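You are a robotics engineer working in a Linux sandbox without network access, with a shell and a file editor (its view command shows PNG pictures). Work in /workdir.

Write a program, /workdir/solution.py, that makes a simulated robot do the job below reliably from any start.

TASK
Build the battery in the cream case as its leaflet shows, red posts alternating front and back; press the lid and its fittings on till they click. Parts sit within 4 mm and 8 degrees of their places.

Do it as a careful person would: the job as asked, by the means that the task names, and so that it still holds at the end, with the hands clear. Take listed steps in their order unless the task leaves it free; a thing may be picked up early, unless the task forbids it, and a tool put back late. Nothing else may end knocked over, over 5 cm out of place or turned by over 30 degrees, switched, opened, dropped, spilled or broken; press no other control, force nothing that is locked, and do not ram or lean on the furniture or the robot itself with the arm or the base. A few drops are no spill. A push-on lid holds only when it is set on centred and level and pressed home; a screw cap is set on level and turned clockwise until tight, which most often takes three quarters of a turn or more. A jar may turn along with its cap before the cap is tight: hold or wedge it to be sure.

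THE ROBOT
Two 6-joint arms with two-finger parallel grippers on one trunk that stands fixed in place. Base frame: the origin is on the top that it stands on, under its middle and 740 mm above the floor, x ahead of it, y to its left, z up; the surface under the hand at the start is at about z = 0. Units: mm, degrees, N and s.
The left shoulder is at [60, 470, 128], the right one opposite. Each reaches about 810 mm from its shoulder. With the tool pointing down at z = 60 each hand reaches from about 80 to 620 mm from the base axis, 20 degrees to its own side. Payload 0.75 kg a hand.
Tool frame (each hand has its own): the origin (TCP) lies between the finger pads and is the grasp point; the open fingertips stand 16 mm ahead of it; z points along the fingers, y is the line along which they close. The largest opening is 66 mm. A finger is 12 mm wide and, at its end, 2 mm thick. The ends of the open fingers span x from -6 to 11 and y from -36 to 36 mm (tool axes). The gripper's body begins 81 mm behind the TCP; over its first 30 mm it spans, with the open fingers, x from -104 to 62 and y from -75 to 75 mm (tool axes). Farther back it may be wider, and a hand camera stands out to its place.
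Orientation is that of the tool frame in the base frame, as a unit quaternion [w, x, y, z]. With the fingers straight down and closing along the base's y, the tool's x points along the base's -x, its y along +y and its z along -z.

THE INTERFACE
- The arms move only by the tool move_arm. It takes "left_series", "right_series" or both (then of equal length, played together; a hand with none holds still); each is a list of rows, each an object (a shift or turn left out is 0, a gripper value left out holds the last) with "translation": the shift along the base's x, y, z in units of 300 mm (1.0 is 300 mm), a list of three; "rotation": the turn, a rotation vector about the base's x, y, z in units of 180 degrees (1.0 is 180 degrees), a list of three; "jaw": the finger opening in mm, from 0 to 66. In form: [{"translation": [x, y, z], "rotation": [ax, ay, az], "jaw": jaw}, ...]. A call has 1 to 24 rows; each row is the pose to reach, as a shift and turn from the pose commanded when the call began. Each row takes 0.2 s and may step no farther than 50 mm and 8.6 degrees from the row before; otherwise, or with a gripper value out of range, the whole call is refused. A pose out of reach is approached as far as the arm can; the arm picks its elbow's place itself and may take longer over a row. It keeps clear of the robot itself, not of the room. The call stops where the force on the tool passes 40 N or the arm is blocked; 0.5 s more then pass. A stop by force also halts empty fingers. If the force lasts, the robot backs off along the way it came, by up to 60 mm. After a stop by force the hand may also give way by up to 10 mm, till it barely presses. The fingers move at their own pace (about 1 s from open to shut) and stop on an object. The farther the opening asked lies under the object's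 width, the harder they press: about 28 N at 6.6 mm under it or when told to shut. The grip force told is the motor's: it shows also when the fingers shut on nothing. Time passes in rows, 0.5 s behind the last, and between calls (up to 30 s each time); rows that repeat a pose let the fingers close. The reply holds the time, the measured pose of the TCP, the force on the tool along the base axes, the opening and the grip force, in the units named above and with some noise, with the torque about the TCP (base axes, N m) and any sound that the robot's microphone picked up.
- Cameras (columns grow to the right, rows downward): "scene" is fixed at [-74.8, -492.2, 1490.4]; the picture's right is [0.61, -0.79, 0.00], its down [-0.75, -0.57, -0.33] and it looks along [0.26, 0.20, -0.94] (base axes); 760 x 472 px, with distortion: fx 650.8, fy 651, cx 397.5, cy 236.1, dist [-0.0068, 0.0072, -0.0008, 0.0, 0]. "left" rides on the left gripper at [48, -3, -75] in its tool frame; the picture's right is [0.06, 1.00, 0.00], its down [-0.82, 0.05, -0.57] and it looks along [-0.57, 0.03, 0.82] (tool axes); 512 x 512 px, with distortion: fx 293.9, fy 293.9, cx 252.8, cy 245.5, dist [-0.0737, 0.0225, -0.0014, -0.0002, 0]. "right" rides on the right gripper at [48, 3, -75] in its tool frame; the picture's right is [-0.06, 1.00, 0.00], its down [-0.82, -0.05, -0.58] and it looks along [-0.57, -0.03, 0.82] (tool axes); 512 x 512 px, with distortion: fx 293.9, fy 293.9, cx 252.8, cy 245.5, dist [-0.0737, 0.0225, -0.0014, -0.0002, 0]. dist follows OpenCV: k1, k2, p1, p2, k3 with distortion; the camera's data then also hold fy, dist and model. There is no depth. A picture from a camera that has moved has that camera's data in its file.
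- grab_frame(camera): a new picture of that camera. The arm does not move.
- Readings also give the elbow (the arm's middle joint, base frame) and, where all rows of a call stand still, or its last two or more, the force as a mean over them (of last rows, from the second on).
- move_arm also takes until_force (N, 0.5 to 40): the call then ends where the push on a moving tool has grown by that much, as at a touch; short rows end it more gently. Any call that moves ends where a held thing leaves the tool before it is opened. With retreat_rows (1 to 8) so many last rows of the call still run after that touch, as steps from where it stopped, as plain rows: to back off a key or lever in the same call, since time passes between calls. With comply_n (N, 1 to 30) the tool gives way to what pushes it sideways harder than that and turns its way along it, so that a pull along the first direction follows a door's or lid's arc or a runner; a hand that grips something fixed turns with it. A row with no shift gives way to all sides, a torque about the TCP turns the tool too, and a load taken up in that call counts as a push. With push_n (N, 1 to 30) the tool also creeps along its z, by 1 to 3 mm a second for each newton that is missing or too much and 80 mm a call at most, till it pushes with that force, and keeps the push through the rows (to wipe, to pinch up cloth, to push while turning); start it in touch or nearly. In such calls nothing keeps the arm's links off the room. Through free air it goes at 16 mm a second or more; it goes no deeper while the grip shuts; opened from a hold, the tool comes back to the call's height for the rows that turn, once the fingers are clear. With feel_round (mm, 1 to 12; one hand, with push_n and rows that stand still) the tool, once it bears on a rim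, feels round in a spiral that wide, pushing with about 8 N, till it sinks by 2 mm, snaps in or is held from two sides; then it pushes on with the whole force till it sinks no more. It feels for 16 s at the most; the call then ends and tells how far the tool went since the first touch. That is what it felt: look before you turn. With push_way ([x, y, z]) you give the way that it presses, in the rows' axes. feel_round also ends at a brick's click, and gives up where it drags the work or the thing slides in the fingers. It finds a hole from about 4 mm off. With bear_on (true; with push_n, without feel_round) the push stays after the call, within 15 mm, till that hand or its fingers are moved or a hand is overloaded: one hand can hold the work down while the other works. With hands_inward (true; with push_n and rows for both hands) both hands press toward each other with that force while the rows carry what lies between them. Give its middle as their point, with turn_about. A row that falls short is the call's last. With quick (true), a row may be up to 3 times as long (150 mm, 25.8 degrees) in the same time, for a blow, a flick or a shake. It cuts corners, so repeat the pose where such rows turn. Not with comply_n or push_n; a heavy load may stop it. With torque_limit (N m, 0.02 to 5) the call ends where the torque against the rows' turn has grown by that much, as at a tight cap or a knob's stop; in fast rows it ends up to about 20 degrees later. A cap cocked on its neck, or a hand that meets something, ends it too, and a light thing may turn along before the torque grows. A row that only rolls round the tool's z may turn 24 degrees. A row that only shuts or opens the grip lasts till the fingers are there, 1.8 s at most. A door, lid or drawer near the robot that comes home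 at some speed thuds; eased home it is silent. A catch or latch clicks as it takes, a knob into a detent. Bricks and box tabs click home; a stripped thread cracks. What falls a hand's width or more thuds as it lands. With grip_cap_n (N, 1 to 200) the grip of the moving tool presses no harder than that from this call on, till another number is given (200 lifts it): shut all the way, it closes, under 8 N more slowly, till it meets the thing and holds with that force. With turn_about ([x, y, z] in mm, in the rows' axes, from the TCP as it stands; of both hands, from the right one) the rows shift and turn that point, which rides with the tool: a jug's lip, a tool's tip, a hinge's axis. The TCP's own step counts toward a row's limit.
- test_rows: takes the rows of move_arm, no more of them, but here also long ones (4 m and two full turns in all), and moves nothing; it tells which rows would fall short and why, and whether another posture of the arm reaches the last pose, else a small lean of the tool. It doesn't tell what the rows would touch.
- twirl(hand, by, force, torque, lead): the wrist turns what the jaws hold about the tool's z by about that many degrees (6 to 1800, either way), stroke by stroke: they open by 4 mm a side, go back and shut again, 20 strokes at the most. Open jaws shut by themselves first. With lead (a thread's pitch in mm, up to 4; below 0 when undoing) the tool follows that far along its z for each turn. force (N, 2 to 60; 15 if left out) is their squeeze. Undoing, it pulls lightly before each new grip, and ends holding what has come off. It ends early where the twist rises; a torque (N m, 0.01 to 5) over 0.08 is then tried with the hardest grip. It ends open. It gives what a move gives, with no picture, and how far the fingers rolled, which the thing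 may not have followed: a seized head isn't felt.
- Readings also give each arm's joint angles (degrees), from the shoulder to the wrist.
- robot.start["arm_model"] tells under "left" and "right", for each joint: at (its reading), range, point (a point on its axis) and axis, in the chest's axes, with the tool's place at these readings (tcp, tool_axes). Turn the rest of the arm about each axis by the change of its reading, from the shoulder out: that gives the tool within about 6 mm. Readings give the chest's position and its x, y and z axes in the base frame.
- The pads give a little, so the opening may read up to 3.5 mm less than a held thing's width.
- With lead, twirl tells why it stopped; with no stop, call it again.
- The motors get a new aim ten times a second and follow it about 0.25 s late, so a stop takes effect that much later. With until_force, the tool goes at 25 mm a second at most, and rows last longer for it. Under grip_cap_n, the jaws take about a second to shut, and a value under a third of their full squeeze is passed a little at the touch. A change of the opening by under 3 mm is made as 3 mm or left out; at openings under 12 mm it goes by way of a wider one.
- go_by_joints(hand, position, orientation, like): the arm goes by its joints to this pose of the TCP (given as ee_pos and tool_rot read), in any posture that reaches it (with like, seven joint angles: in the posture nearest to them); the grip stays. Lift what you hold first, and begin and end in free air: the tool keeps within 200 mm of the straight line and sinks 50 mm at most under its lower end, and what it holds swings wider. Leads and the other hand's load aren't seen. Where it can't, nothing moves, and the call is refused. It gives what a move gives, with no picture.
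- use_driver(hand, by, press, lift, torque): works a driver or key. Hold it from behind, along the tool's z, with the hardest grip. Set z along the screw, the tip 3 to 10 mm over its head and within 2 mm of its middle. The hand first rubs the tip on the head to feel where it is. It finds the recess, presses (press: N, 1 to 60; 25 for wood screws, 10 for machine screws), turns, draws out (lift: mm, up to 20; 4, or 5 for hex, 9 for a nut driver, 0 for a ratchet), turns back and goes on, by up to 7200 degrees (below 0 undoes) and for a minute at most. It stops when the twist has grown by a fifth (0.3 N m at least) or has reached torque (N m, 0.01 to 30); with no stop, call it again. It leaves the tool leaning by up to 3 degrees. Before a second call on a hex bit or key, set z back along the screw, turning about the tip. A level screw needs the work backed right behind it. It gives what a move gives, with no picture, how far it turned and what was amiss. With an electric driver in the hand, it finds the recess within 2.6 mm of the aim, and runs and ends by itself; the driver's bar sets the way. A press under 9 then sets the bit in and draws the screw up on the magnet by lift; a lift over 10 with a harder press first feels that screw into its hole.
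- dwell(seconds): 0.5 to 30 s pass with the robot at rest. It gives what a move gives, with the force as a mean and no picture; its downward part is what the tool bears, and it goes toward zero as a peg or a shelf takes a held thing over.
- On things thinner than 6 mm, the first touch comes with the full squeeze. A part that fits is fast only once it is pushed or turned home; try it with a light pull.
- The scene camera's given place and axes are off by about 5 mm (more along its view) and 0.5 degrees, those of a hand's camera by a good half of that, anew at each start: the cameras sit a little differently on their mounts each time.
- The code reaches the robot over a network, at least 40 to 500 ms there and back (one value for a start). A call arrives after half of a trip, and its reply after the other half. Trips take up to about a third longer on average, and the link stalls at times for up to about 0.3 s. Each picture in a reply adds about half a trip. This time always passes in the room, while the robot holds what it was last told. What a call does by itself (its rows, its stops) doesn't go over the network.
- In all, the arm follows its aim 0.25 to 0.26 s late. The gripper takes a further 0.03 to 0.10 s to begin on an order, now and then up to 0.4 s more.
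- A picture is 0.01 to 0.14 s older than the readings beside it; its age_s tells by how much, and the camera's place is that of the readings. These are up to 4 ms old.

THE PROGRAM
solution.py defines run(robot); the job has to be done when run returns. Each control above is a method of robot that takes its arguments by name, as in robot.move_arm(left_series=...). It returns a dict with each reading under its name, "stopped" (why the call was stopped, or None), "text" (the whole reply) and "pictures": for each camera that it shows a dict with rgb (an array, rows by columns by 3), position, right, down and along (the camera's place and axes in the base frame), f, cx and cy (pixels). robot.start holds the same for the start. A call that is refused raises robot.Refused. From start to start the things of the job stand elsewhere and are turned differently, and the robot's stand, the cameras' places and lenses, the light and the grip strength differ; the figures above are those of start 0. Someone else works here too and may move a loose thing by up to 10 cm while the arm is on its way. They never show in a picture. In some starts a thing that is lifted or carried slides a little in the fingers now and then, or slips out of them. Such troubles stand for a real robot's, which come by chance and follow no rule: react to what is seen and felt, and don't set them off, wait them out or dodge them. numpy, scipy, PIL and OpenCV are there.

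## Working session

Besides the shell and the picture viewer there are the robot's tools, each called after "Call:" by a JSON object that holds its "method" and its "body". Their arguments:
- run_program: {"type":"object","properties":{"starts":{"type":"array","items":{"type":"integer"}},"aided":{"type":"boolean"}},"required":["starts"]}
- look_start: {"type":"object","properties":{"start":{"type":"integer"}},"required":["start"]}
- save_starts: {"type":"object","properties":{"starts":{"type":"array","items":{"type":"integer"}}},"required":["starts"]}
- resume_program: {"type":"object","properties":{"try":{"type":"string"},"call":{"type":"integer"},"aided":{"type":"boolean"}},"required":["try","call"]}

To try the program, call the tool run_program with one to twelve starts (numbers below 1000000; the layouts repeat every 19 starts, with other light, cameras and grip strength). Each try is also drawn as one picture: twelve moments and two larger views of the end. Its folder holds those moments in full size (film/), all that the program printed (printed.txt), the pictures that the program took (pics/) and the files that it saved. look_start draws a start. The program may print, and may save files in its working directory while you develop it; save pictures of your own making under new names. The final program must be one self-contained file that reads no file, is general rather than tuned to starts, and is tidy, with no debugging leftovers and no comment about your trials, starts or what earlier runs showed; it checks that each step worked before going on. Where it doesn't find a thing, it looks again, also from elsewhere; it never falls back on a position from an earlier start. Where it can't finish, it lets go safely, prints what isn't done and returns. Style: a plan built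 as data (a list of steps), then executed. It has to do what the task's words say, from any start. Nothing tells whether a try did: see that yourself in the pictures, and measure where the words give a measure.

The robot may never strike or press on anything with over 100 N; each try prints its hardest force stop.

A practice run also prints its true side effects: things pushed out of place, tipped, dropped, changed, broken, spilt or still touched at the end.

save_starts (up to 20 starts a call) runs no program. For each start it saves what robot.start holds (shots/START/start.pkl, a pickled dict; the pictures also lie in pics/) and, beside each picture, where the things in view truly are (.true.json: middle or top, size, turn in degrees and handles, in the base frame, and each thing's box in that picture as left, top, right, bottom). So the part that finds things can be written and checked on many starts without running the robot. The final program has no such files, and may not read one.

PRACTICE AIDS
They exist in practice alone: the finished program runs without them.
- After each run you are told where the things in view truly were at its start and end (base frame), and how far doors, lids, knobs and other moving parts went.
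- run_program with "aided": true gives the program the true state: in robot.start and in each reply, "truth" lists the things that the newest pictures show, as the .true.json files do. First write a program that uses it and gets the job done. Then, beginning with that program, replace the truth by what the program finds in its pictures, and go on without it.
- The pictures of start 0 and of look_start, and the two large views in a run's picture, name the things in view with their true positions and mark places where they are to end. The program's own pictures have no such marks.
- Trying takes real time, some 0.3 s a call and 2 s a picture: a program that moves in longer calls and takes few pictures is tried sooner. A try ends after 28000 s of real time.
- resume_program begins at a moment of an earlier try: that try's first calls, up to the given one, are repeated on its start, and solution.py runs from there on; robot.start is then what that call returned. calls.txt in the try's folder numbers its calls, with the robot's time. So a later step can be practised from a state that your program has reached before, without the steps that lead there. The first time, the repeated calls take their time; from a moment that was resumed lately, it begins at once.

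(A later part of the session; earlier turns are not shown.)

View /tmp/a.png

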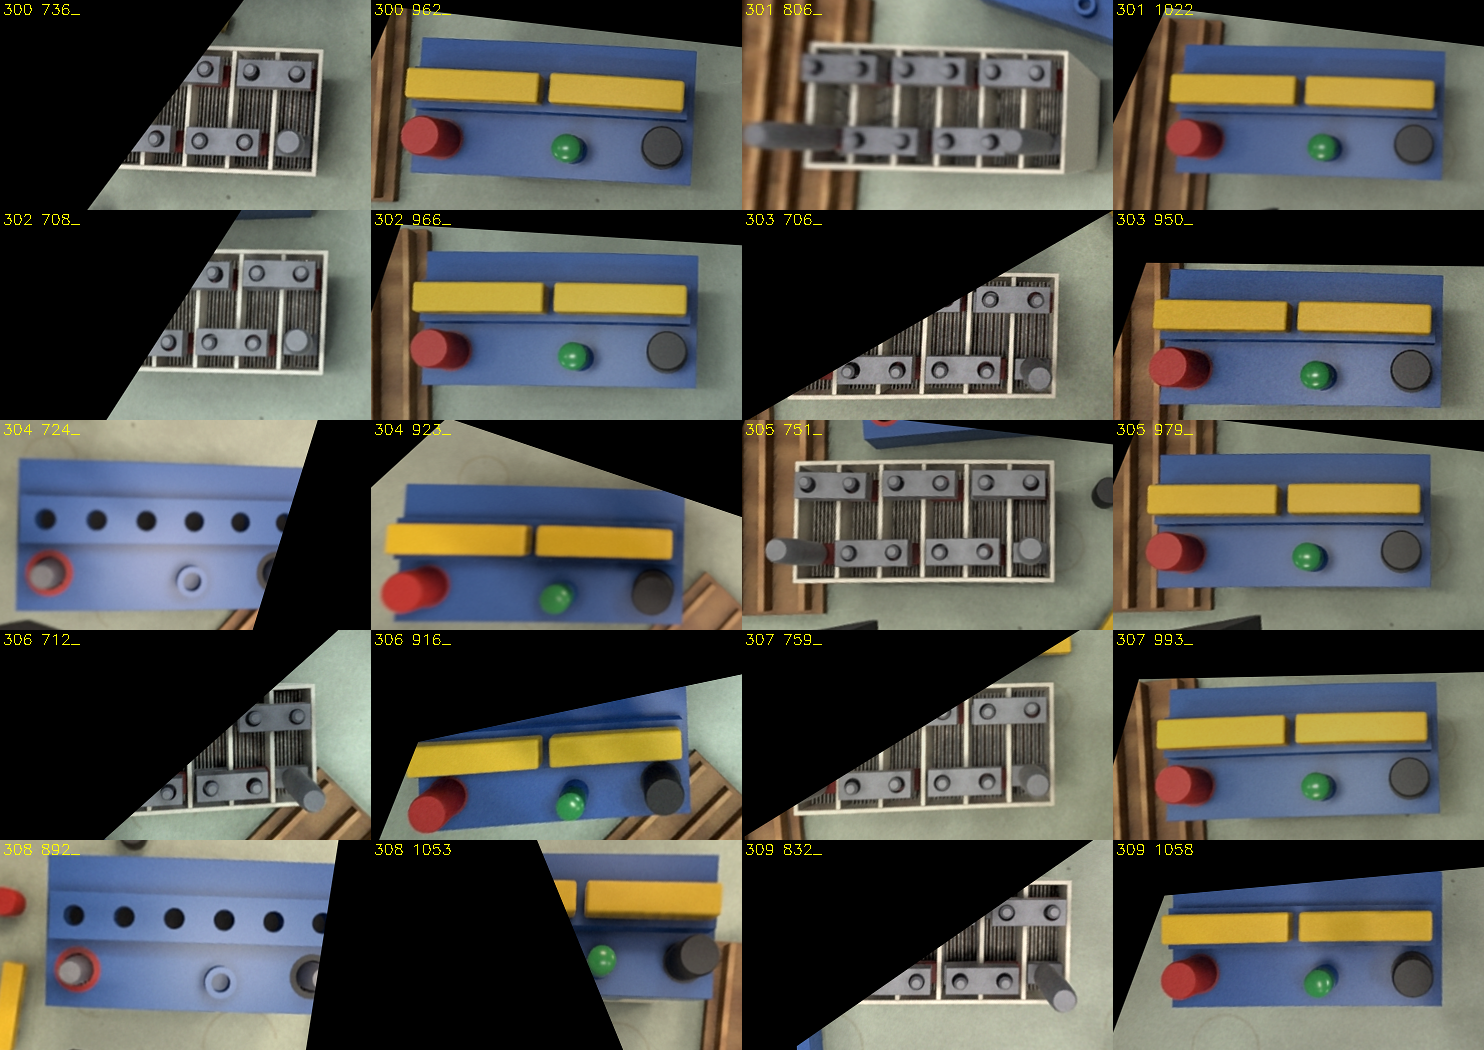

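Call:
{"method": "run_program", "body": {"starts": [310,311,312,313,314,315,316,317,318,319]}}

```text
start 310: the program ran to its end; ended at 1269 s after 1009 calls; force stops 0; side effects: none; picture: runs/063_start310/film.png
truly, at the start (base frame, mm): empty battery case middle [262.0, -135.0, 46.0], turned -92.0 degrees; plate pack middle [459.0, 145.0, 52.0], turned 10.0 degrees; plate pack middle [167.0, 89.0, 52.0], turned -35.0 degrees; plate pack middle [140.0, -181.0, 52.0], turned -164.0 degrees; plate pack middle [161.0, 242.0, 52.0], turned 59.0 degrees; plate pack middle [480.0, 51.0, 52.0], turned -162.0 degrees; plate pack middle [241.0, 13.0, 52.0], turned 97.0 degrees; cell link middle [385.0, -261.0, 5.0], turned 160.0 degrees; cell link middle [352.0, -324.0, 5.0], turned 16.0 degrees; cell link middle [58.0, -191.0, 5.0], turned -30.0 degrees; cell link middle [170.0, 7.0, 5.0], turned -100.0 degrees; cell link middle [206.0, -532.0, 5.0], turned -11.0 degrees; terminal pillar middle [228.0, -285.0, 20.0], turned 47.0 degrees; terminal pillar middle [185.0, -471.0, 20.0], turned -9.0 degrees; blue battery lid middle [460.0, -119.0, 20.0], turned -93.0 degrees; yellow vent strip middle [142.0, -60.0, 10.0], turned -21.0 degrees
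truly, at the end (base frame, mm): empty battery case middle [262.0, -135.0, 46.0], turned -92.0 degrees; blue battery lid middle [262.0, -135.0, 108.0], turned -93.0 degrees; yellow vent strip middle [269.0, -178.0, 129.0], turned -93.0 degrees; yellow vent strip middle [273.0, -94.0, 129.0], turned -93.0 degrees; green charge eye middle [235.0, -148.0, 127.0], turned 11.0 degrees; red post cap middle [243.0, -64.0, 127.0], turned -123.0 degrees; black post cap middle [237.0, -204.0, 127.0], turned -124.0 degrees; refilled battery middle [298.0, 480.0, 58.0], turned -90.0 degrees; red terminal boot middle [343.0, 350.0, 15.0], turned -90.0 degrees; brass thumb nut middle [284.0, 350.0, 6.0], turned -90.0 degrees; black terminal boot middle [343.0, 294.0, 15.0], turned -90.0 degrees; terminal spacer middle [230.0, 350.0, 5.0], turned -90.0 degrees; brass thumb nut middle [284.0, 294.0, 6.0], turned -90.0 degrees; white vent filter middle [403.0, 322.0, 9.0], turned -90.0 degrees; terminal spacer middle [230.0, 294.0, 5.0], turned -90.0 degrees; leaflet middle [582.0, 480.0, 133.0], turned -90.0 degrees
The battery is built.

start 311: the program ran to its end; ended at 1235 s after 1023 calls; force stops 0; side effects: none; picture: runs/063_start311/film.png
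truly, at the start (base frame, mm): empty battery case middle [273.0, -110.0, 46.0], turned -90.0 degrees; plate pack middle [140.0, -15.0, 52.0], turned 67.0 degrees; plate pack middle [98.0, 78.0, 52.0], turned -103.0 degrees; plate pack middle [188.0, -236.0, 52.0], turned -109.0 degrees; plate pack middle [458.0, 180.0, 52.0], turned 26.0 degrees; plate pack middle [123.0, 247.0, 52.0], turned 125.0 degrees; plate pack middle [355.0, -111.0, 52.0], turned 175.0 degrees; cell link middle [25.0, -336.0, 5.0], turned 40.0 degrees; cell link middle [133.0, -81.0, 5.0], turned -150.0 degrees; cell link middle [487.0, -331.0, 5.0], turned 123.0 degrees; cell link middle [397.0, -423.0, 5.0], turned 168.0 degrees; cell link middle [345.0, -371.0, 5.0], turned -133.0 degrees; terminal pillar middle [306.0, -438.0, 20.0], turned -120.0 degrees; terminal pillar middle [293.0, -280.0, 20.0], turned -165.0 degrees; blue battery lid middle [447.0, -106.0, 20.0], turned -89.0 degrees; yellow vent strip middle [189.0, -119.0, 10.0], turned 101.0 degrees
truly, at the end (base frame, mm): empty battery case middle [273.0, -111.0, 46.0], turned -90.0 degrees; plate pack middle [272.0, -97.0, 57.0], turned -90.0 degrees; plate pack middle [272.0, -69.0, 57.0], turned 90.0 degrees; plate pack middle [272.0, -41.0, 57.0], turned -89.0 degrees; plate pack middle [273.0, -181.0, 57.0], turned 90.0 degrees; plate pack middle [274.0, -124.0, 57.0], turned 90.0 degrees; plate pack middle [272.0, -153.0, 57.0], turned -90.0 degrees; cell link middle [295.0, -111.0, 98.0], turned 91.0 degrees; cell link middle [295.0, -167.0, 98.0], turned -90.0 degrees; terminal pillar middle [250.0, -40.0, 113.0], turned 179.0 degrees; blue battery lid middle [273.0, -111.0, 108.0], turned -90.0 degrees;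 yellow vent strip middle [281.0, -69.0, 129.0], turned 90.0 degrees; yellow vent strip middle [282.0, -153.0, 129.0], turned 90.0 degrees; green charge eye middle [247.0, -125.0, 128.0], turned 32.0 degrees; red post cap middle [250.0, -41.0, 127.0], turned 56.0 degrees; black post cap middle [251.0, -181.0, 127.0], turned -119.0 degrees
Setback with the pack in cell 5: the pack slipped out of the fingers.
Setback with the link from cell 3 to 4: the link is not where it was.
The battery is built.

start 312: the program ran to its end; ended at 1104 s after 867 calls; force stops 0; side effects: none; picture: runs/063_start312/film.png
truly, at the start (base frame, mm): empty battery case middle [276.0, -132.0, 46.0], turned -92.0 degrees; plate pack middle [136.0, 219.0, 52.0], turned -20.0 degrees; plate pack middle [494.0, 175.0, 52.0], turned -24.0 degrees; plate pack middle [101.0, -78.0, 52.0], turned 19.0 degrees; plate pack middle [371.0, 184.0, 60.0], turned -90.0 degrees; plate pack middle [481.0, 80.0, 52.0], turned 170.0 degrees; plate pack middle [371.0, 60.0, 60.0], turned -90.0 degrees; cell link middle [381.0, -231.0, 5.0], turned 177.0 degrees; cell link middle [371.0, -402.0, 5.0], turned 113.0 degrees; cell link middle [489.0, -362.0, 5.0], turned -26.0 degrees; cell link middle [288.0, -481.0, 5.0], turned -88.0 degrees; cell link middle [189.0, -57.0, 5.0], turned -41.0 degrees; terminal pillar middle [110.0, -160.0, 20.0], turned -180.0 degrees; terminal pillar middle [242.0, 3.0, 20.0], turned -21.0 degrees; blue battery lid middle [456.0, -85.0, 20.0], turned -92.0 degrees; yellow vent strip middle [22.0, -269.0, 10.0], turned -159.0 degrees
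truly, at the end (base frame, mm): empty battery case middle [276.0, -133.0, 46.0], turned -92.0 degrees; plate pack middle [276.0, -91.0, 57.0], turned 88.0 degrees; plate pack middle [273.0, -202.0, 57.0], turned 88.0 degrees; plate pack middle [278.0, -62.0, 57.0], turned -92.0 degrees; plate pack middle [276.0, -118.0, 57.0], turned -92.0 degrees; cell link middle [255.0, -103.0, 98.0], turned 89.0 degrees; terminal pillar middle [251.0, -202.0, 113.0], turned 37.0 degrees; blue battery lid middle [276.0, -133.0, 108.0], turned -92.0 degrees; yellow vent strip middle [286.0, -91.0, 129.0], turned 88.0 degrees; yellow vent strip middle [283.0, -175.0, 129.0], turned 88.0 degrees; green charge eye middle [249.0, -146.0, 127.0], turned 18.0 degrees; red post cap middle [256.0, -62.0, 127.0], turned 45.0 degrees; black post cap middle [251.0, -202.0, 127.0], turned -90.0 degrees; refilled battery middle [298.0, 480.0, 58.0], turned -90.0 degrees; red terminal boot middle [343.0, 350.0, 15.0], turned -90.0 degrees; brass thumb nut middle [284.0, 350.0, 6.0], turned -90.0 degrees
The battery is built.

start 313: the program ran to its end; ended at 1286 s after 898 calls; force stops 0; side effects: none; picture: runs/063_start313/film.png
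truly, at the start (base frame, mm): empty battery case middle [273.0, -110.0, 46.0], turned -90.0 degrees; plate pack middle [106.0, 186.0, 52.0], turned -139.0 degrees; plate pack middle [181.0, 112.0, 56.0], turned 102.0 degrees; plate pack middle [232.0, 242.0, 52.0], turned -80.0 degrees; plate pack middle [396.0, 249.0, 56.0], turned -179.0 degrees; plate pack middle [453.0, 169.0, 52.0], turned -174.0 degrees; plate pack middle [175.0, -56.0, 52.0], turned -47.0 degrees; cell link middle [371.0, -309.0, 5.0], turned -118.0 degrees; cell link middle [259.0, -420.0, 5.0], turned -89.0 degrees; cell link middle [449.0, -393.0, 5.0], turned 8.0 degrees; cell link middle [175.0, -405.0, 5.0], turned 32.0 degrees; cell link middle [231.0, -516.0, 5.0], turned 40.0 degrees; terminal pillar middle [449.0, -327.0, 20.0], turned 87.0 degrees; terminal pillar middle [199.0, -351.0, 20.0], turned 155.0 degrees; blue battery lid middle [411.0, -115.0, 20.0], turned 85.0 degrees; yellow vent strip middle [283.0, -267.0, 10.0], turned -136.0 degrees
truly, at the end (base frame, mm): empty battery case middle [274.0, -109.0, 46.0], turned -90.0 degrees; plate pack middle [275.0, -94.0, 57.0], turned -90.0 degrees; plate pack middle [273.0, -67.0, 57.0], turned 90.0 degrees; plate pack middle [275.0, -179.0, 57.0], turned 90.0 degrees; plate pack middle [273.0, -123.0, 57.0], turned 90.0 degrees; blue battery lid middle [274.0, -109.0, 108.0], turned -90.0 degrees; yellow vent strip middle [283.0, -151.0, 129.0], turned 90.0 degrees; yellow vent strip middle [283.0, -67.0, 129.0], turned -90.0 degrees; green charge eye middle [248.0, -123.0, 127.0], turned 56.0 degrees; red post cap middle [251.0, -39.0, 127.0], turned -11.0 degrees; black post cap middle [252.0, -179.0, 127.0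], turned 19.0 degrees; refilled battery middle [298.0, 480.0, 58.0], turned -90.0 degrees; red terminal boot middle [343.0, 350.0, 15.0], turned -90.0 degrees; brass thumb nut middle [284.0, 350.0, 6.0], turned -90.0 degrees; black terminal boot middle [343.0, 294.0, 15.0], turned -90.0 degrees; terminal spacer middle [230.0, 350.0, 5.0], turned -90.0 degrees
Setback with the link from cell 4 to 5: the right arm cannot get down to the link.
The battery is built.

start 314: the program ran to its end; ended at 1270 s after 895 calls; force stops 0; side effects: none; picture: runs/063_start314/film.png
truly, at the start (base frame, mm): empty battery case middle [273.0, -110.0, 46.0], turned -90.0 degrees; plate pack middle [164.0, 249.0, 52.0], turned -96.0 degrees; plate pack middle [113.0, 180.0, 52.0], turned -159.0 degrees; plate pack middle [118.0, -257.0, 52.0], turned 111.0 degrees; plate pack middle [423.0, 256.0, 52.0], turned 107.0 degrees; plate pack middle [168.0, -53.0, 52.0], turned -93.0 degrees; plate pack middle [520.0, 169.0, 52.0], turned -108.0 degrees; cell link middle [213.0, -239.0, 5.0], turned -17.0 degrees; cell link middle [336.0, -401.0, 5.0], turned -152.0 degrees; cell link middle [475.0, -392.0, 5.0], turned 168.0 degrees; cell link middle [251.0, -301.0, 5.0], turned -158.0 degrees; cell link middle [351.0, -136.0, 5.0], turned -151.0 degrees; terminal pillar middle [403.0, -383.0, 20.0], turned 82.0 degrees; terminal pillar middle [155.0, -194.0, 20.0], turned -65.0 degrees; blue battery lid middle [439.0, -96.0, 20.0], turned -92.0 degrees; yellow vent strip middle [431.0, -289.0, 10.0], turned 87.0 degrees
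truly, at the end (base frame, mm): empty battery case middle [273.0, -112.0, 46.0], turned -89.0 degrees; plate pack middle [272.0, -69.0, 57.0], turned 91.0 degrees; plate pack middle [271.0, -42.0, 57.0], turned -89.0 degrees; plate pack middle [274.0, -181.0, 57.0], turned 91.0 degrees; plate pack middle [273.0, -97.0, 57.0], turned -89.0 degrees; plate pack middle [273.0, -126.0, 57.0], turned 91.0 degrees; blue battery lid middle [273.0, -112.0, 108.0], turned -89.0 degrees; yellow vent strip middle [283.0, -154.0, 129.0], turned -89.0 degrees; yellow vent strip middle [282.0, -70.0, 129.0], turned 91.0 degrees; green charge eye middle [248.0, -126.0, 127.0], turned -87.0 degrees; red post cap middle [250.0, -42.0, 127.0], turned -21.0 degrees; black post cap middle [253.0, -182.0, 127.0], turned -7.0 degrees; refilled battery middle [298.0, 480.0, 58.0], turned -90.0 degrees; red terminal boot middle [343.0, 350.0, 15.0], turned -90.0 degrees; brass thumb nut middle [284.0, 350.0, 6.0], turned -90.0 degrees; terminal spacer middle [230.0, 350.0, 5.0], turned -90.0 degrees
Setback with the link from cell 2 to 3: the link is not where it was.
The battery is built.

start 315: the program ran to its end; ended at 1332 s after 912 calls; force stops 0; side effects: none; picture: runs/063_start315/film.png
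truly, at the start (base frame, mm): empty battery case middle [295.0, -135.0, 46.0], turned 112.0 degrees; plate pack middle [192.0, -53.0, 52.0], turned 4.0 degrees; plate pack middle [214.0, 287.0, 19.0], turned 81.0 degrees; plate pack middle [91.0, 47.0, 56.0], turned 108.0 degrees; plate pack middle [457.0, 24.0, 52.0], turned 107.0 degrees; plate pack middle [229.0, 128.0, 60.0], turned 91.0 degrees; plate pack middle [436.0, 141.0, 52.0], turned 41.0 degrees; cell link middle [416.0, -429.0, 5.0], turned -104.0 degrees; cell link middle [361.0, -363.0, 5.0], turned 179.0 degrees; cell link middle [284.0, -413.0, 5.0], turned 127.0 degrees; cell link middle [230.0, -406.0, 5.0], turned -91.0 degrees; cell link middle [532.0, -311.0, 5.0], turned 18.0 degrees; terminal pillar middle [346.0, -313.0, 20.0], turned -180.0 degrees; terminal pillar middle [141.0, -273.0, 20.0], turned -116.0 degrees; blue battery lid middle [440.0, -106.0, 20.0], turned -89.0 degrees; yellow vent strip middle [231.0, -321.0, 10.0], turned -42.0 degrees
truly, at the end (base frame, mm): empty battery case middle [296.0, -134.0, 46.0], turned 112.0 degrees; plate pack middle [269.0, -69.0, 57.0], turned -68.0 degrees; plate pack middle [301.0, -146.0, 57.0], turned 112.0 degrees; plate pack middle [280.0, -94.0, 57.0], turned 112.0 degrees; plate pack middle [291.0, -120.0, 57.0], turned -68.0 degrees; blue battery lid middle [296.0, -134.0, 108.0], turned 112.0 degrees; yellow vent strip middle [304.0, -176.0, 129.0], turned -68.0 degrees; yellow vent strip middle [272.0, -98.0, 129.0], turned -68.0 degrees; green charge eye middle [315.0, -111.0, 128.0], turned 42.0 degrees; red post cap middle [343.0, -190.0, 127.0], turned 0.0 degrees; black post cap middle [290.0, -61.0, 127.0], turned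 87.0 degrees; refilled battery middle [298.0, 480.0, 58.0], turned -90.0 degrees; red terminal boot middle [343.0, 350.0, 15.0], turned -90.0 degrees; brass thumb nut middle [284.0, 350.0, 6.0], turned -90.0 degrees; black terminal boot middle [343.0, 294.0, 15.0], turned -90.0 degrees; terminal spacer middle [230.0, 350.0, 5.0], turned -90.0 degrees
Setback with the pack in cell 6: the pack is not where it was.
The battery is built.

start 316: the program ran to its end; ended at 1317 s after 906 calls; force stops 0; side effects: none; picture: runs/063_start316/film.png
truly, at the start (base frame, mm): empty battery case middle [263.0, -86.0, 46.0], turned -87.0 degrees; plate pack middle [130.0, 113.0, 52.0], turned -44.0 degrees; plate pack middle [265.0, 122.0, 60.0], turned -90.0 degrees; plate pack middle [146.0, 230.0, 52.0], turned -101.0 degrees; plate pack middle [482.0, 209.0, 52.0], turned -17.0 degrees; plate pack middle [472.0, 97.0, 52.0], turned 159.0 degrees; plate pack middle [139.0, -34.0, 52.0], turned -8.0 degrees; cell link middle [111.0, -217.0, 5.0], turned -113.0 degrees; cell link middle [243.0, -244.0, 5.0], turned -122.0 degrees; cell link middle [388.0, -340.0, 5.0], turned -61.0 degrees; cell link middle [349.0, -220.0, 5.0], turned -174.0 degrees; cell link middle [251.0, -382.0, 5.0], turned -113.0 degrees; terminal pillar middle [162.0, -241.0, 20.0], turned -125.0 degrees; terminal pillar middle [469.0, -376.0, 20.0], turned 151.0 degrees; blue battery lid middle [444.0, -205.0, 20.0], turned 83.0 degrees; yellow vent strip middle [117.0, -329.0, 10.0], turned 11.0 degrees
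truly, at the end (base frame, mm): empty battery case middle [265.0, -84.0, 46.0], turned -86.0 degrees; plate pack middle [265.0, -70.0, 57.0], turned -86.0 degrees; plate pack middle [268.0, -127.0, 57.0], turned -86.0 degrees; plate pack middle [266.0, -98.0, 57.0], turned 94.0 degrees; plate pack middle [269.0, -153.0, 57.0], turned 94.0 degrees; plate pack middle [263.0, -42.0, 57.0], turned 94.0 degrees; plate pack middle [260.0, -14.0, 57.0], turned -86.0 degrees; cell link middle [288.0, -82.0, 98.0], turned 94.0 degrees; terminal pillar middle [237.0, -15.0, 113.0], turned 28.0 degrees; blue battery lid middle [265.0, -84.0, 108.0], turned -86.0 degrees; yellow vent strip middle [277.0, -126.0, 129.0], turned -86.0 degrees; yellow vent strip middle [271.0, -42.0, 129.0], turned -86.0 degrees; green charge eye middle [240.0, -100.0, 127.0], turned 47.0 degrees; red post cap middle [238.0, -16.0, 127.0], turned -158.0 degrees; black post cap middle [248.0, -156.0, 127.0], turned -102.0 degrees; refilled battery middle [298.0, 480.0, 58.0], turned -90.0 degrees
The battery is built.

start 317: the program ran to its end; ended at 1003 s after 867 calls; force stops 0; side effects: none; picture: runs/063_start317/film.png
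truly, at the start (base frame, mm): empty battery case middle [285.0, -188.0, 46.0], turned -101.0 degrees; plate pack middle [124.0, -203.0, 52.0], turned -13.0 degrees; plate pack middle [134.0, -97.0, 52.0], turned -127.0 degrees; plate pack middle [468.0, -64.0, 52.0], turned 59.0 degrees; plate pack middle [434.0, 160.0, 52.0], turned 140.0 degrees; plate pack middle [139.0, 61.0, 52.0], turned -23.0 degrees; plate pack middle [371.0, -40.0, 60.0], turned -90.0 degrees; cell link middle [191.0, -226.0, 5.0], turned 91.0 degrees; cell link middle [549.0, -480.0, 5.0], turned 140.0 degrees; cell link middle [280.0, -406.0, 5.0], turned 104.0 degrees; cell link middle [42.0, -348.0, 5.0], turned 160.0 degrees; cell link middle [376.0, -375.0, 5.0], turned 132.0 degrees; terminal pillar middle [288.0, -545.0, 20.0], turned 107.0 degrees; terminal pillar middle [426.0, -520.0, 20.0], turned 122.0 degrees; blue battery lid middle [426.0, -236.0, 20.0], turned -102.0 degrees; yellow vent strip middle [186.0, -358.0, 10.0], turned -179.0 degrees
truly, at the end (base frame, mm): empty battery case middle [286.0, -187.0, 46.0], turned -101.0 degrees; plate pack middle [300.0, -117.0, 57.0], turned -101.0 degrees; plate pack middle [285.0, -200.0, 57.0], turned 79.0 degrees; plate pack middle [273.0, -256.0, 57.0], turned 79.0 degrees; plate pack middle [295.0, -146.0, 57.0], turned 78.0 degrees; plate pack middle [279.0, -228.0, 57.0], turned -101.0 degrees; cell link middle [259.0, -209.0, 98.0], turned 79.0 degrees; cell link middle [271.0, -155.0, 98.0], turned -102.0 degrees; blue battery lid middle [286.0, -187.0, 108.0], turned -101.0 degrees; yellow vent strip middle [303.0, -147.0, 129.0], turned -101.0 degrees; yellow vent strip middle [287.0, -230.0, 129.0], turned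 79.0 degrees; green charge eye middle [258.0, -195.0, 127.0], turned -28.0 degrees; red post cap middle [278.0, -114.0, 127.0], turned -55.0 degrees; black post cap middle [251.0, -251.0, 127.0], turned -77.0 degrees; refilled battery middle [298.0, 380.0, 58.0], turned -90.0 degrees; red terminal boot middle [343.0, 250.0, 15.0], turned -90.0 degrees
Setback with the link from cell 3 to 4: the link slipped out of the fingers.
The battery is built.

start 318: the program ran to its end; ended at 1162 s after 928 calls; force stops 0; side effects: none; picture: runs/063_start318/film.png
truly, at the start (base frame, mm): empty battery case middle [257.0, -99.0, 46.0], turned -93.0 degrees; plate pack middle [282.0, 201.0, 60.0], turned -88.0 degrees; plate pack middle [172.0, 82.0, 52.0], turned 95.0 degrees; plate pack middle [101.0, -72.0, 52.0], turned 121.0 degrees; plate pack middle [159.0, 272.0, 52.0], turned 175.0 degrees; plate pack middle [124.0, 172.0, 52.0], turned 166.0 degrees; plate pack middle [434.0, 11.0, 52.0], turned -86.0 degrees; cell link middle [363.0, -438.0, 5.0], turned -72.0 degrees; cell link middle [439.0, -251.0, 5.0], turned -56.0 degrees; cell link middle [248.0, -454.0, 5.0], turned -48.0 degrees; cell link middle [455.0, -393.0, 5.0], turned -134.0 degrees; cell link middle [370.0, -286.0, 5.0], turned -88.0 degrees; terminal pillar middle [352.0, -104.0, 20.0], turned -125.0 degrees; terminal pillar middle [221.0, -393.0, 20.0], turned -169.0 degrees; blue battery lid middle [433.0, -110.0, 20.0], turned -90.0 degrees; yellow vent strip middle [106.0, -174.0, 10.0], turned 163.0 degrees
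truly, at the end (base frame, mm): empty battery case middle [257.0, -98.0, 46.0], turned -93.0 degrees; plate pack middle [257.0, -112.0, 57.0], turned 87.0 degrees; plate pack middle [259.0, -83.0, 57.0], turned -93.0 degrees; plate pack middle [261.0, -28.0, 57.0], turned -93.0 degrees; plate pack middle [253.0, -167.0, 57.0], turned 87.0 degrees; plate pack middle [260.0, -57.0, 57.0], turned 87.0 degrees; plate pack middle [254.0, -139.0, 57.0], turned -93.0 degrees; cell link middle [283.0, -44.0, 98.0], turned 86.0 degrees; cell link middle [237.0, -68.0, 98.0], turned 86.0 degrees; cell link middle [234.0, -124.0, 98.0], turned -94.0 degrees; cell link middle [276.0, -154.0, 98.0], turned -93.0 degrees; blue battery lid middle [257.0, -98.0, 108.0], turned -93.0 degrees; yellow vent strip middle [264.0, -140.0, 129.0], turned -94.0 degrees; yellow vent strip middle [269.0, -56.0, 129.0], turned -93.0 degrees; green charge eye middle [230.0, -110.0, 127.0], turned -20.0 degrees; red post cap middle [239.0, -26.0, 127.0], turned 40.0 degrees
Setback with the link from cell 1 to 2: the link is not where it was.
Setback with the pillar on cell 6: the pillar is not where it was.
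The battery is built.

start 319: the program ran to its end; ended at 803 s after 538 calls; force stops 13, the hardest at 67 N; side effects: none; picture: runs/063_start319/film.png
truly, at the start (base frame, mm): empty battery case middle [289.0, -246.0, 46.0], turned -90.0 degrees; plate pack middle [265.0, 84.0, 60.0], turned -90.0 degrees; plate pack middle [477.0, -39.0, 52.0], turned -21.0 degrees; plate pack middle [557.0, 89.0, 52.0], turned 112.0 degrees; plate pack middle [129.0, -51.0, 52.0], turned -140.0 degrees; plate pack middle [371.0, 22.0, 60.0], turned -90.0 degrees; plate pack middle [304.0, 192.0, 29.0], turned -130.0 degrees; cell link middle [383.0, -472.0, 5.0], turned -91.0 degrees; cell link middle [195.0, -298.0, 5.0], turned 20.0 degrees; cell link middle [218.0, -416.0, 5.0], turned 75.0 degrees; cell link middle [164.0, -191.0, 5.0], turned 154.0 degrees; cell link middle [153.0, -602.0, 5.0], turned -150.0 degrees; terminal pillar middle [320.0, -101.0, 20.0], turned 21.0 degrees; terminal pillar middle [63.0, -313.0, 20.0], turned -134.0 degrees; blue battery lid middle [466.0, -262.0, 20.0], turned -89.0 degrees; yellow vent strip middle [471.0, -602.0, 10.0], turned 61.0 degrees
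truly, at the end (base frame, mm): empty battery case middle [289.0, -245.0, 46.0], turned -90.0 degrees; plate pack middle [290.0, -288.0, 57.0], turned -90.0 degrees; plate pack middle [289.0, -203.0, 57.0], turned 90.0 degrees; plate pack middle [290.0, -260.0, 57.0], turned 90.0 degrees; plate pack middle [289.0, -175.0, 57.0], turned -90.0 degrees; plate pack middle [290.0, -231.0, 57.0], turned -90.0 degrees; plate pack middle [272.0, 237.0, 19.0], turned 54.0 degrees; cell link middle [383.0, -472.0, 5.0], turned -91.0 degrees; cell link middle [195.0, -298.0, 5.0], turned 20.0 degrees; cell link middle [218.0, -416.0, 5.0], turned 75.0 degrees; cell link middle [164.0, -191.0, 5.0], turned 154.0 degrees; cell link middle [153.0, -602.0, 5.0], turned -150.0 degrees; terminal pillar middle [320.0, -101.0, 20.0], turned 21.0 degrees; terminal pillar middle [63.0, -313.0, 20.0], turned -134.0 degrees; blue battery lid middle [466.0, -262.0, 20.0], turned -89.0 degrees; yellow vent strip middle [471.0, -602.0, 10.0], turned 61.0 degrees
Setback with the pack in cell 4: the pack slipped out of the fingers.
Setback with the pack in cell 6: the left hand has met something.
Setback with the pack in cell 6: something is in the way of the fingers.
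Setback with the pack in cell 6: the left hand has met something.
Setback with the pack in cell 6: the left hand has met something.
Setback with the pack in cell 6: the left hand has met something.
Setback with the pack in cell 6: the left hand has met something.
Setback with the pack in cell 6: something is in the way of the fingers.
Setback with the pack in cell 6: something is in the way of the fingers.
Setback with the pack in cell 6: the left hand has met something.
Setback with the pack in cell 6: the left hand has met something.
Setback with the pack in cell 6: the left hand has met something.
Setback with the pack in cell 6: the left hand has met something.
Stopped: the left hand has met something. Not done: pack in cell 6, link from cell 1 to 2, link from cell 3 to 4, link from cell 5 to 6, link from cell 2 to 3, link from cell 4 to 5, pillar on cell 1, pillar on cell 6, lid, charge eye, vent strip at the + end, vent strip at the - end, red cap, black cap.
```

```bash
cd /workdir; ls; ls dev | head -100; cmp solution.py dev/solution_062.py && echo same; ls -d runs/* 2>/dev/null | tail -5
```

```text
dev
final.py
pics
runs
shots
solution.py
start0
__pycache__
arm.py
blur.py
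build.py
c142.py
chk.py
crop.py
dims.py
e1.py
e100.py
e101.py
e102.py
e103.py
e104.py
e110.py
e111.py
e112.py
e113.py
e2.py
e3.py
e4.py
e5.py
e81.py
e82.py
e83.py
e84.py
e85.py
e86.py
e87.py
e88.py
e9.py
e90.py
e91.py
e92.py
e93.py
e94.py
ed.py
exp1.py
exp2.py
exp3.py
f1.py
f2.py
f3.py
f4.py
f5.py
f6.py
g1.py
g2.pkl
g2.py
g3.py
g4.py
g5.pkl
g5.py
g6.py
g7.py
g8.py
g9.py
geo.py
gt.py
h1.py
h10.py
h11.py
h12.py
h13.py
h14.py
h15.py
h16.py
h17.py
h2.py
h3.py
h4.py
h5.py
h6.py
h7.py
h8.py
h9.py
i1.py
i2.py
j1.py
j2.py
j3.py
j4.py
j5.py
k1.py
k2.py
k3.py
k4.py
k5.py
k6.py
k7.py
kin.py
lab.py
lcal.py
lcal2.py
lcal3.py
lcal4.py
lint.py
m1.py
m10.py
m11.py
same
runs/063_start315
runs/063_start316
runs/063_start317
runs/063_start318
runs/063_start319
```

```bash
cd /workdir; ls runs/063_start319 | head; cat runs/063_start319/printed.txt | head -60; wc -l runs/063_start319/calls.txt; ls runs/063_start319/pics | wc -l
```

```text
calls.txt
film
film.png
pics
printed.txt
solution.py
Setback with the pack in cell 4: the pack slipped out of the fingers.
Setback with the pack in cell 6: the left hand has met something.
Setback with the pack in cell 6: something is in the way of the fingers.
Setback with the pack in cell 6: the left hand has met something.
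Setback with the pack in cell 6: the left hand has met something.
Setback with the pack in cell 6: the left hand has met something.
Setback with the pack in cell 6: the left hand has met something.
Setback with the pack in cell 6: something is in the way of the fingers.
Setback with the pack in cell 6: something is in the way of the fingers.
Setback with the pack in cell 6: the left hand has met something.
Setback with the pack in cell 6: the left hand has met something.
Setback with the pack in cell 6: the left hand has met something.
Setback with the pack in cell 6: the left hand has met something.
Stopped: the left hand has met something. Not done: pack in cell 6, link from cell 1 to 2, link from cell 3 to 4, link from cell 5 to 6, link from cell 2 to 3, link from cell 4 to 5, pillar on cell 1, pillar on cell 6, lid, charge eye, vent strip at the + end, vent strip at the - end, red cap, black cap.
538 runs/063_start319/calls.txt
362
## context 5
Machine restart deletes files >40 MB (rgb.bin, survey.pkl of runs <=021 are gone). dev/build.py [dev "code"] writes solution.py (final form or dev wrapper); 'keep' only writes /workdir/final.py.
Elbow lands +-0.2 deg with any profile; j1/j5 land +-0.06/0.08 with dying dither (.6,-.6,.5,...,0). Reply quaternion is rounded (0.06 deg noise) -> picture q differs by up to .09.
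Each click part gives exactly one 'snap'. 019_start14 failure = false 'case lost' + re-find 2 cells off. In-hand link pitch drifts by repeated refine.
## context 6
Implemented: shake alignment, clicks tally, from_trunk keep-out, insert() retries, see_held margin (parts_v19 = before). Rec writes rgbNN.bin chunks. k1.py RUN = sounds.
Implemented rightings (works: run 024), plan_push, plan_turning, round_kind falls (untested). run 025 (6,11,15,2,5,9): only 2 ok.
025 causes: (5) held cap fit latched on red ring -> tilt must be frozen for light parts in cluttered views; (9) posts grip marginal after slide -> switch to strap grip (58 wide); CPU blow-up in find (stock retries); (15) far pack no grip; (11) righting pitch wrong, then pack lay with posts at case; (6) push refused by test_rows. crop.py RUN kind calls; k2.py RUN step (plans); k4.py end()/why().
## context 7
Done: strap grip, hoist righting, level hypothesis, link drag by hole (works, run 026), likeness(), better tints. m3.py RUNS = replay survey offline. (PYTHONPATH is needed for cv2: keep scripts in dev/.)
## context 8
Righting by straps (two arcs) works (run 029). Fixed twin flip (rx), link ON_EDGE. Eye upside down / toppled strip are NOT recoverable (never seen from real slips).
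```

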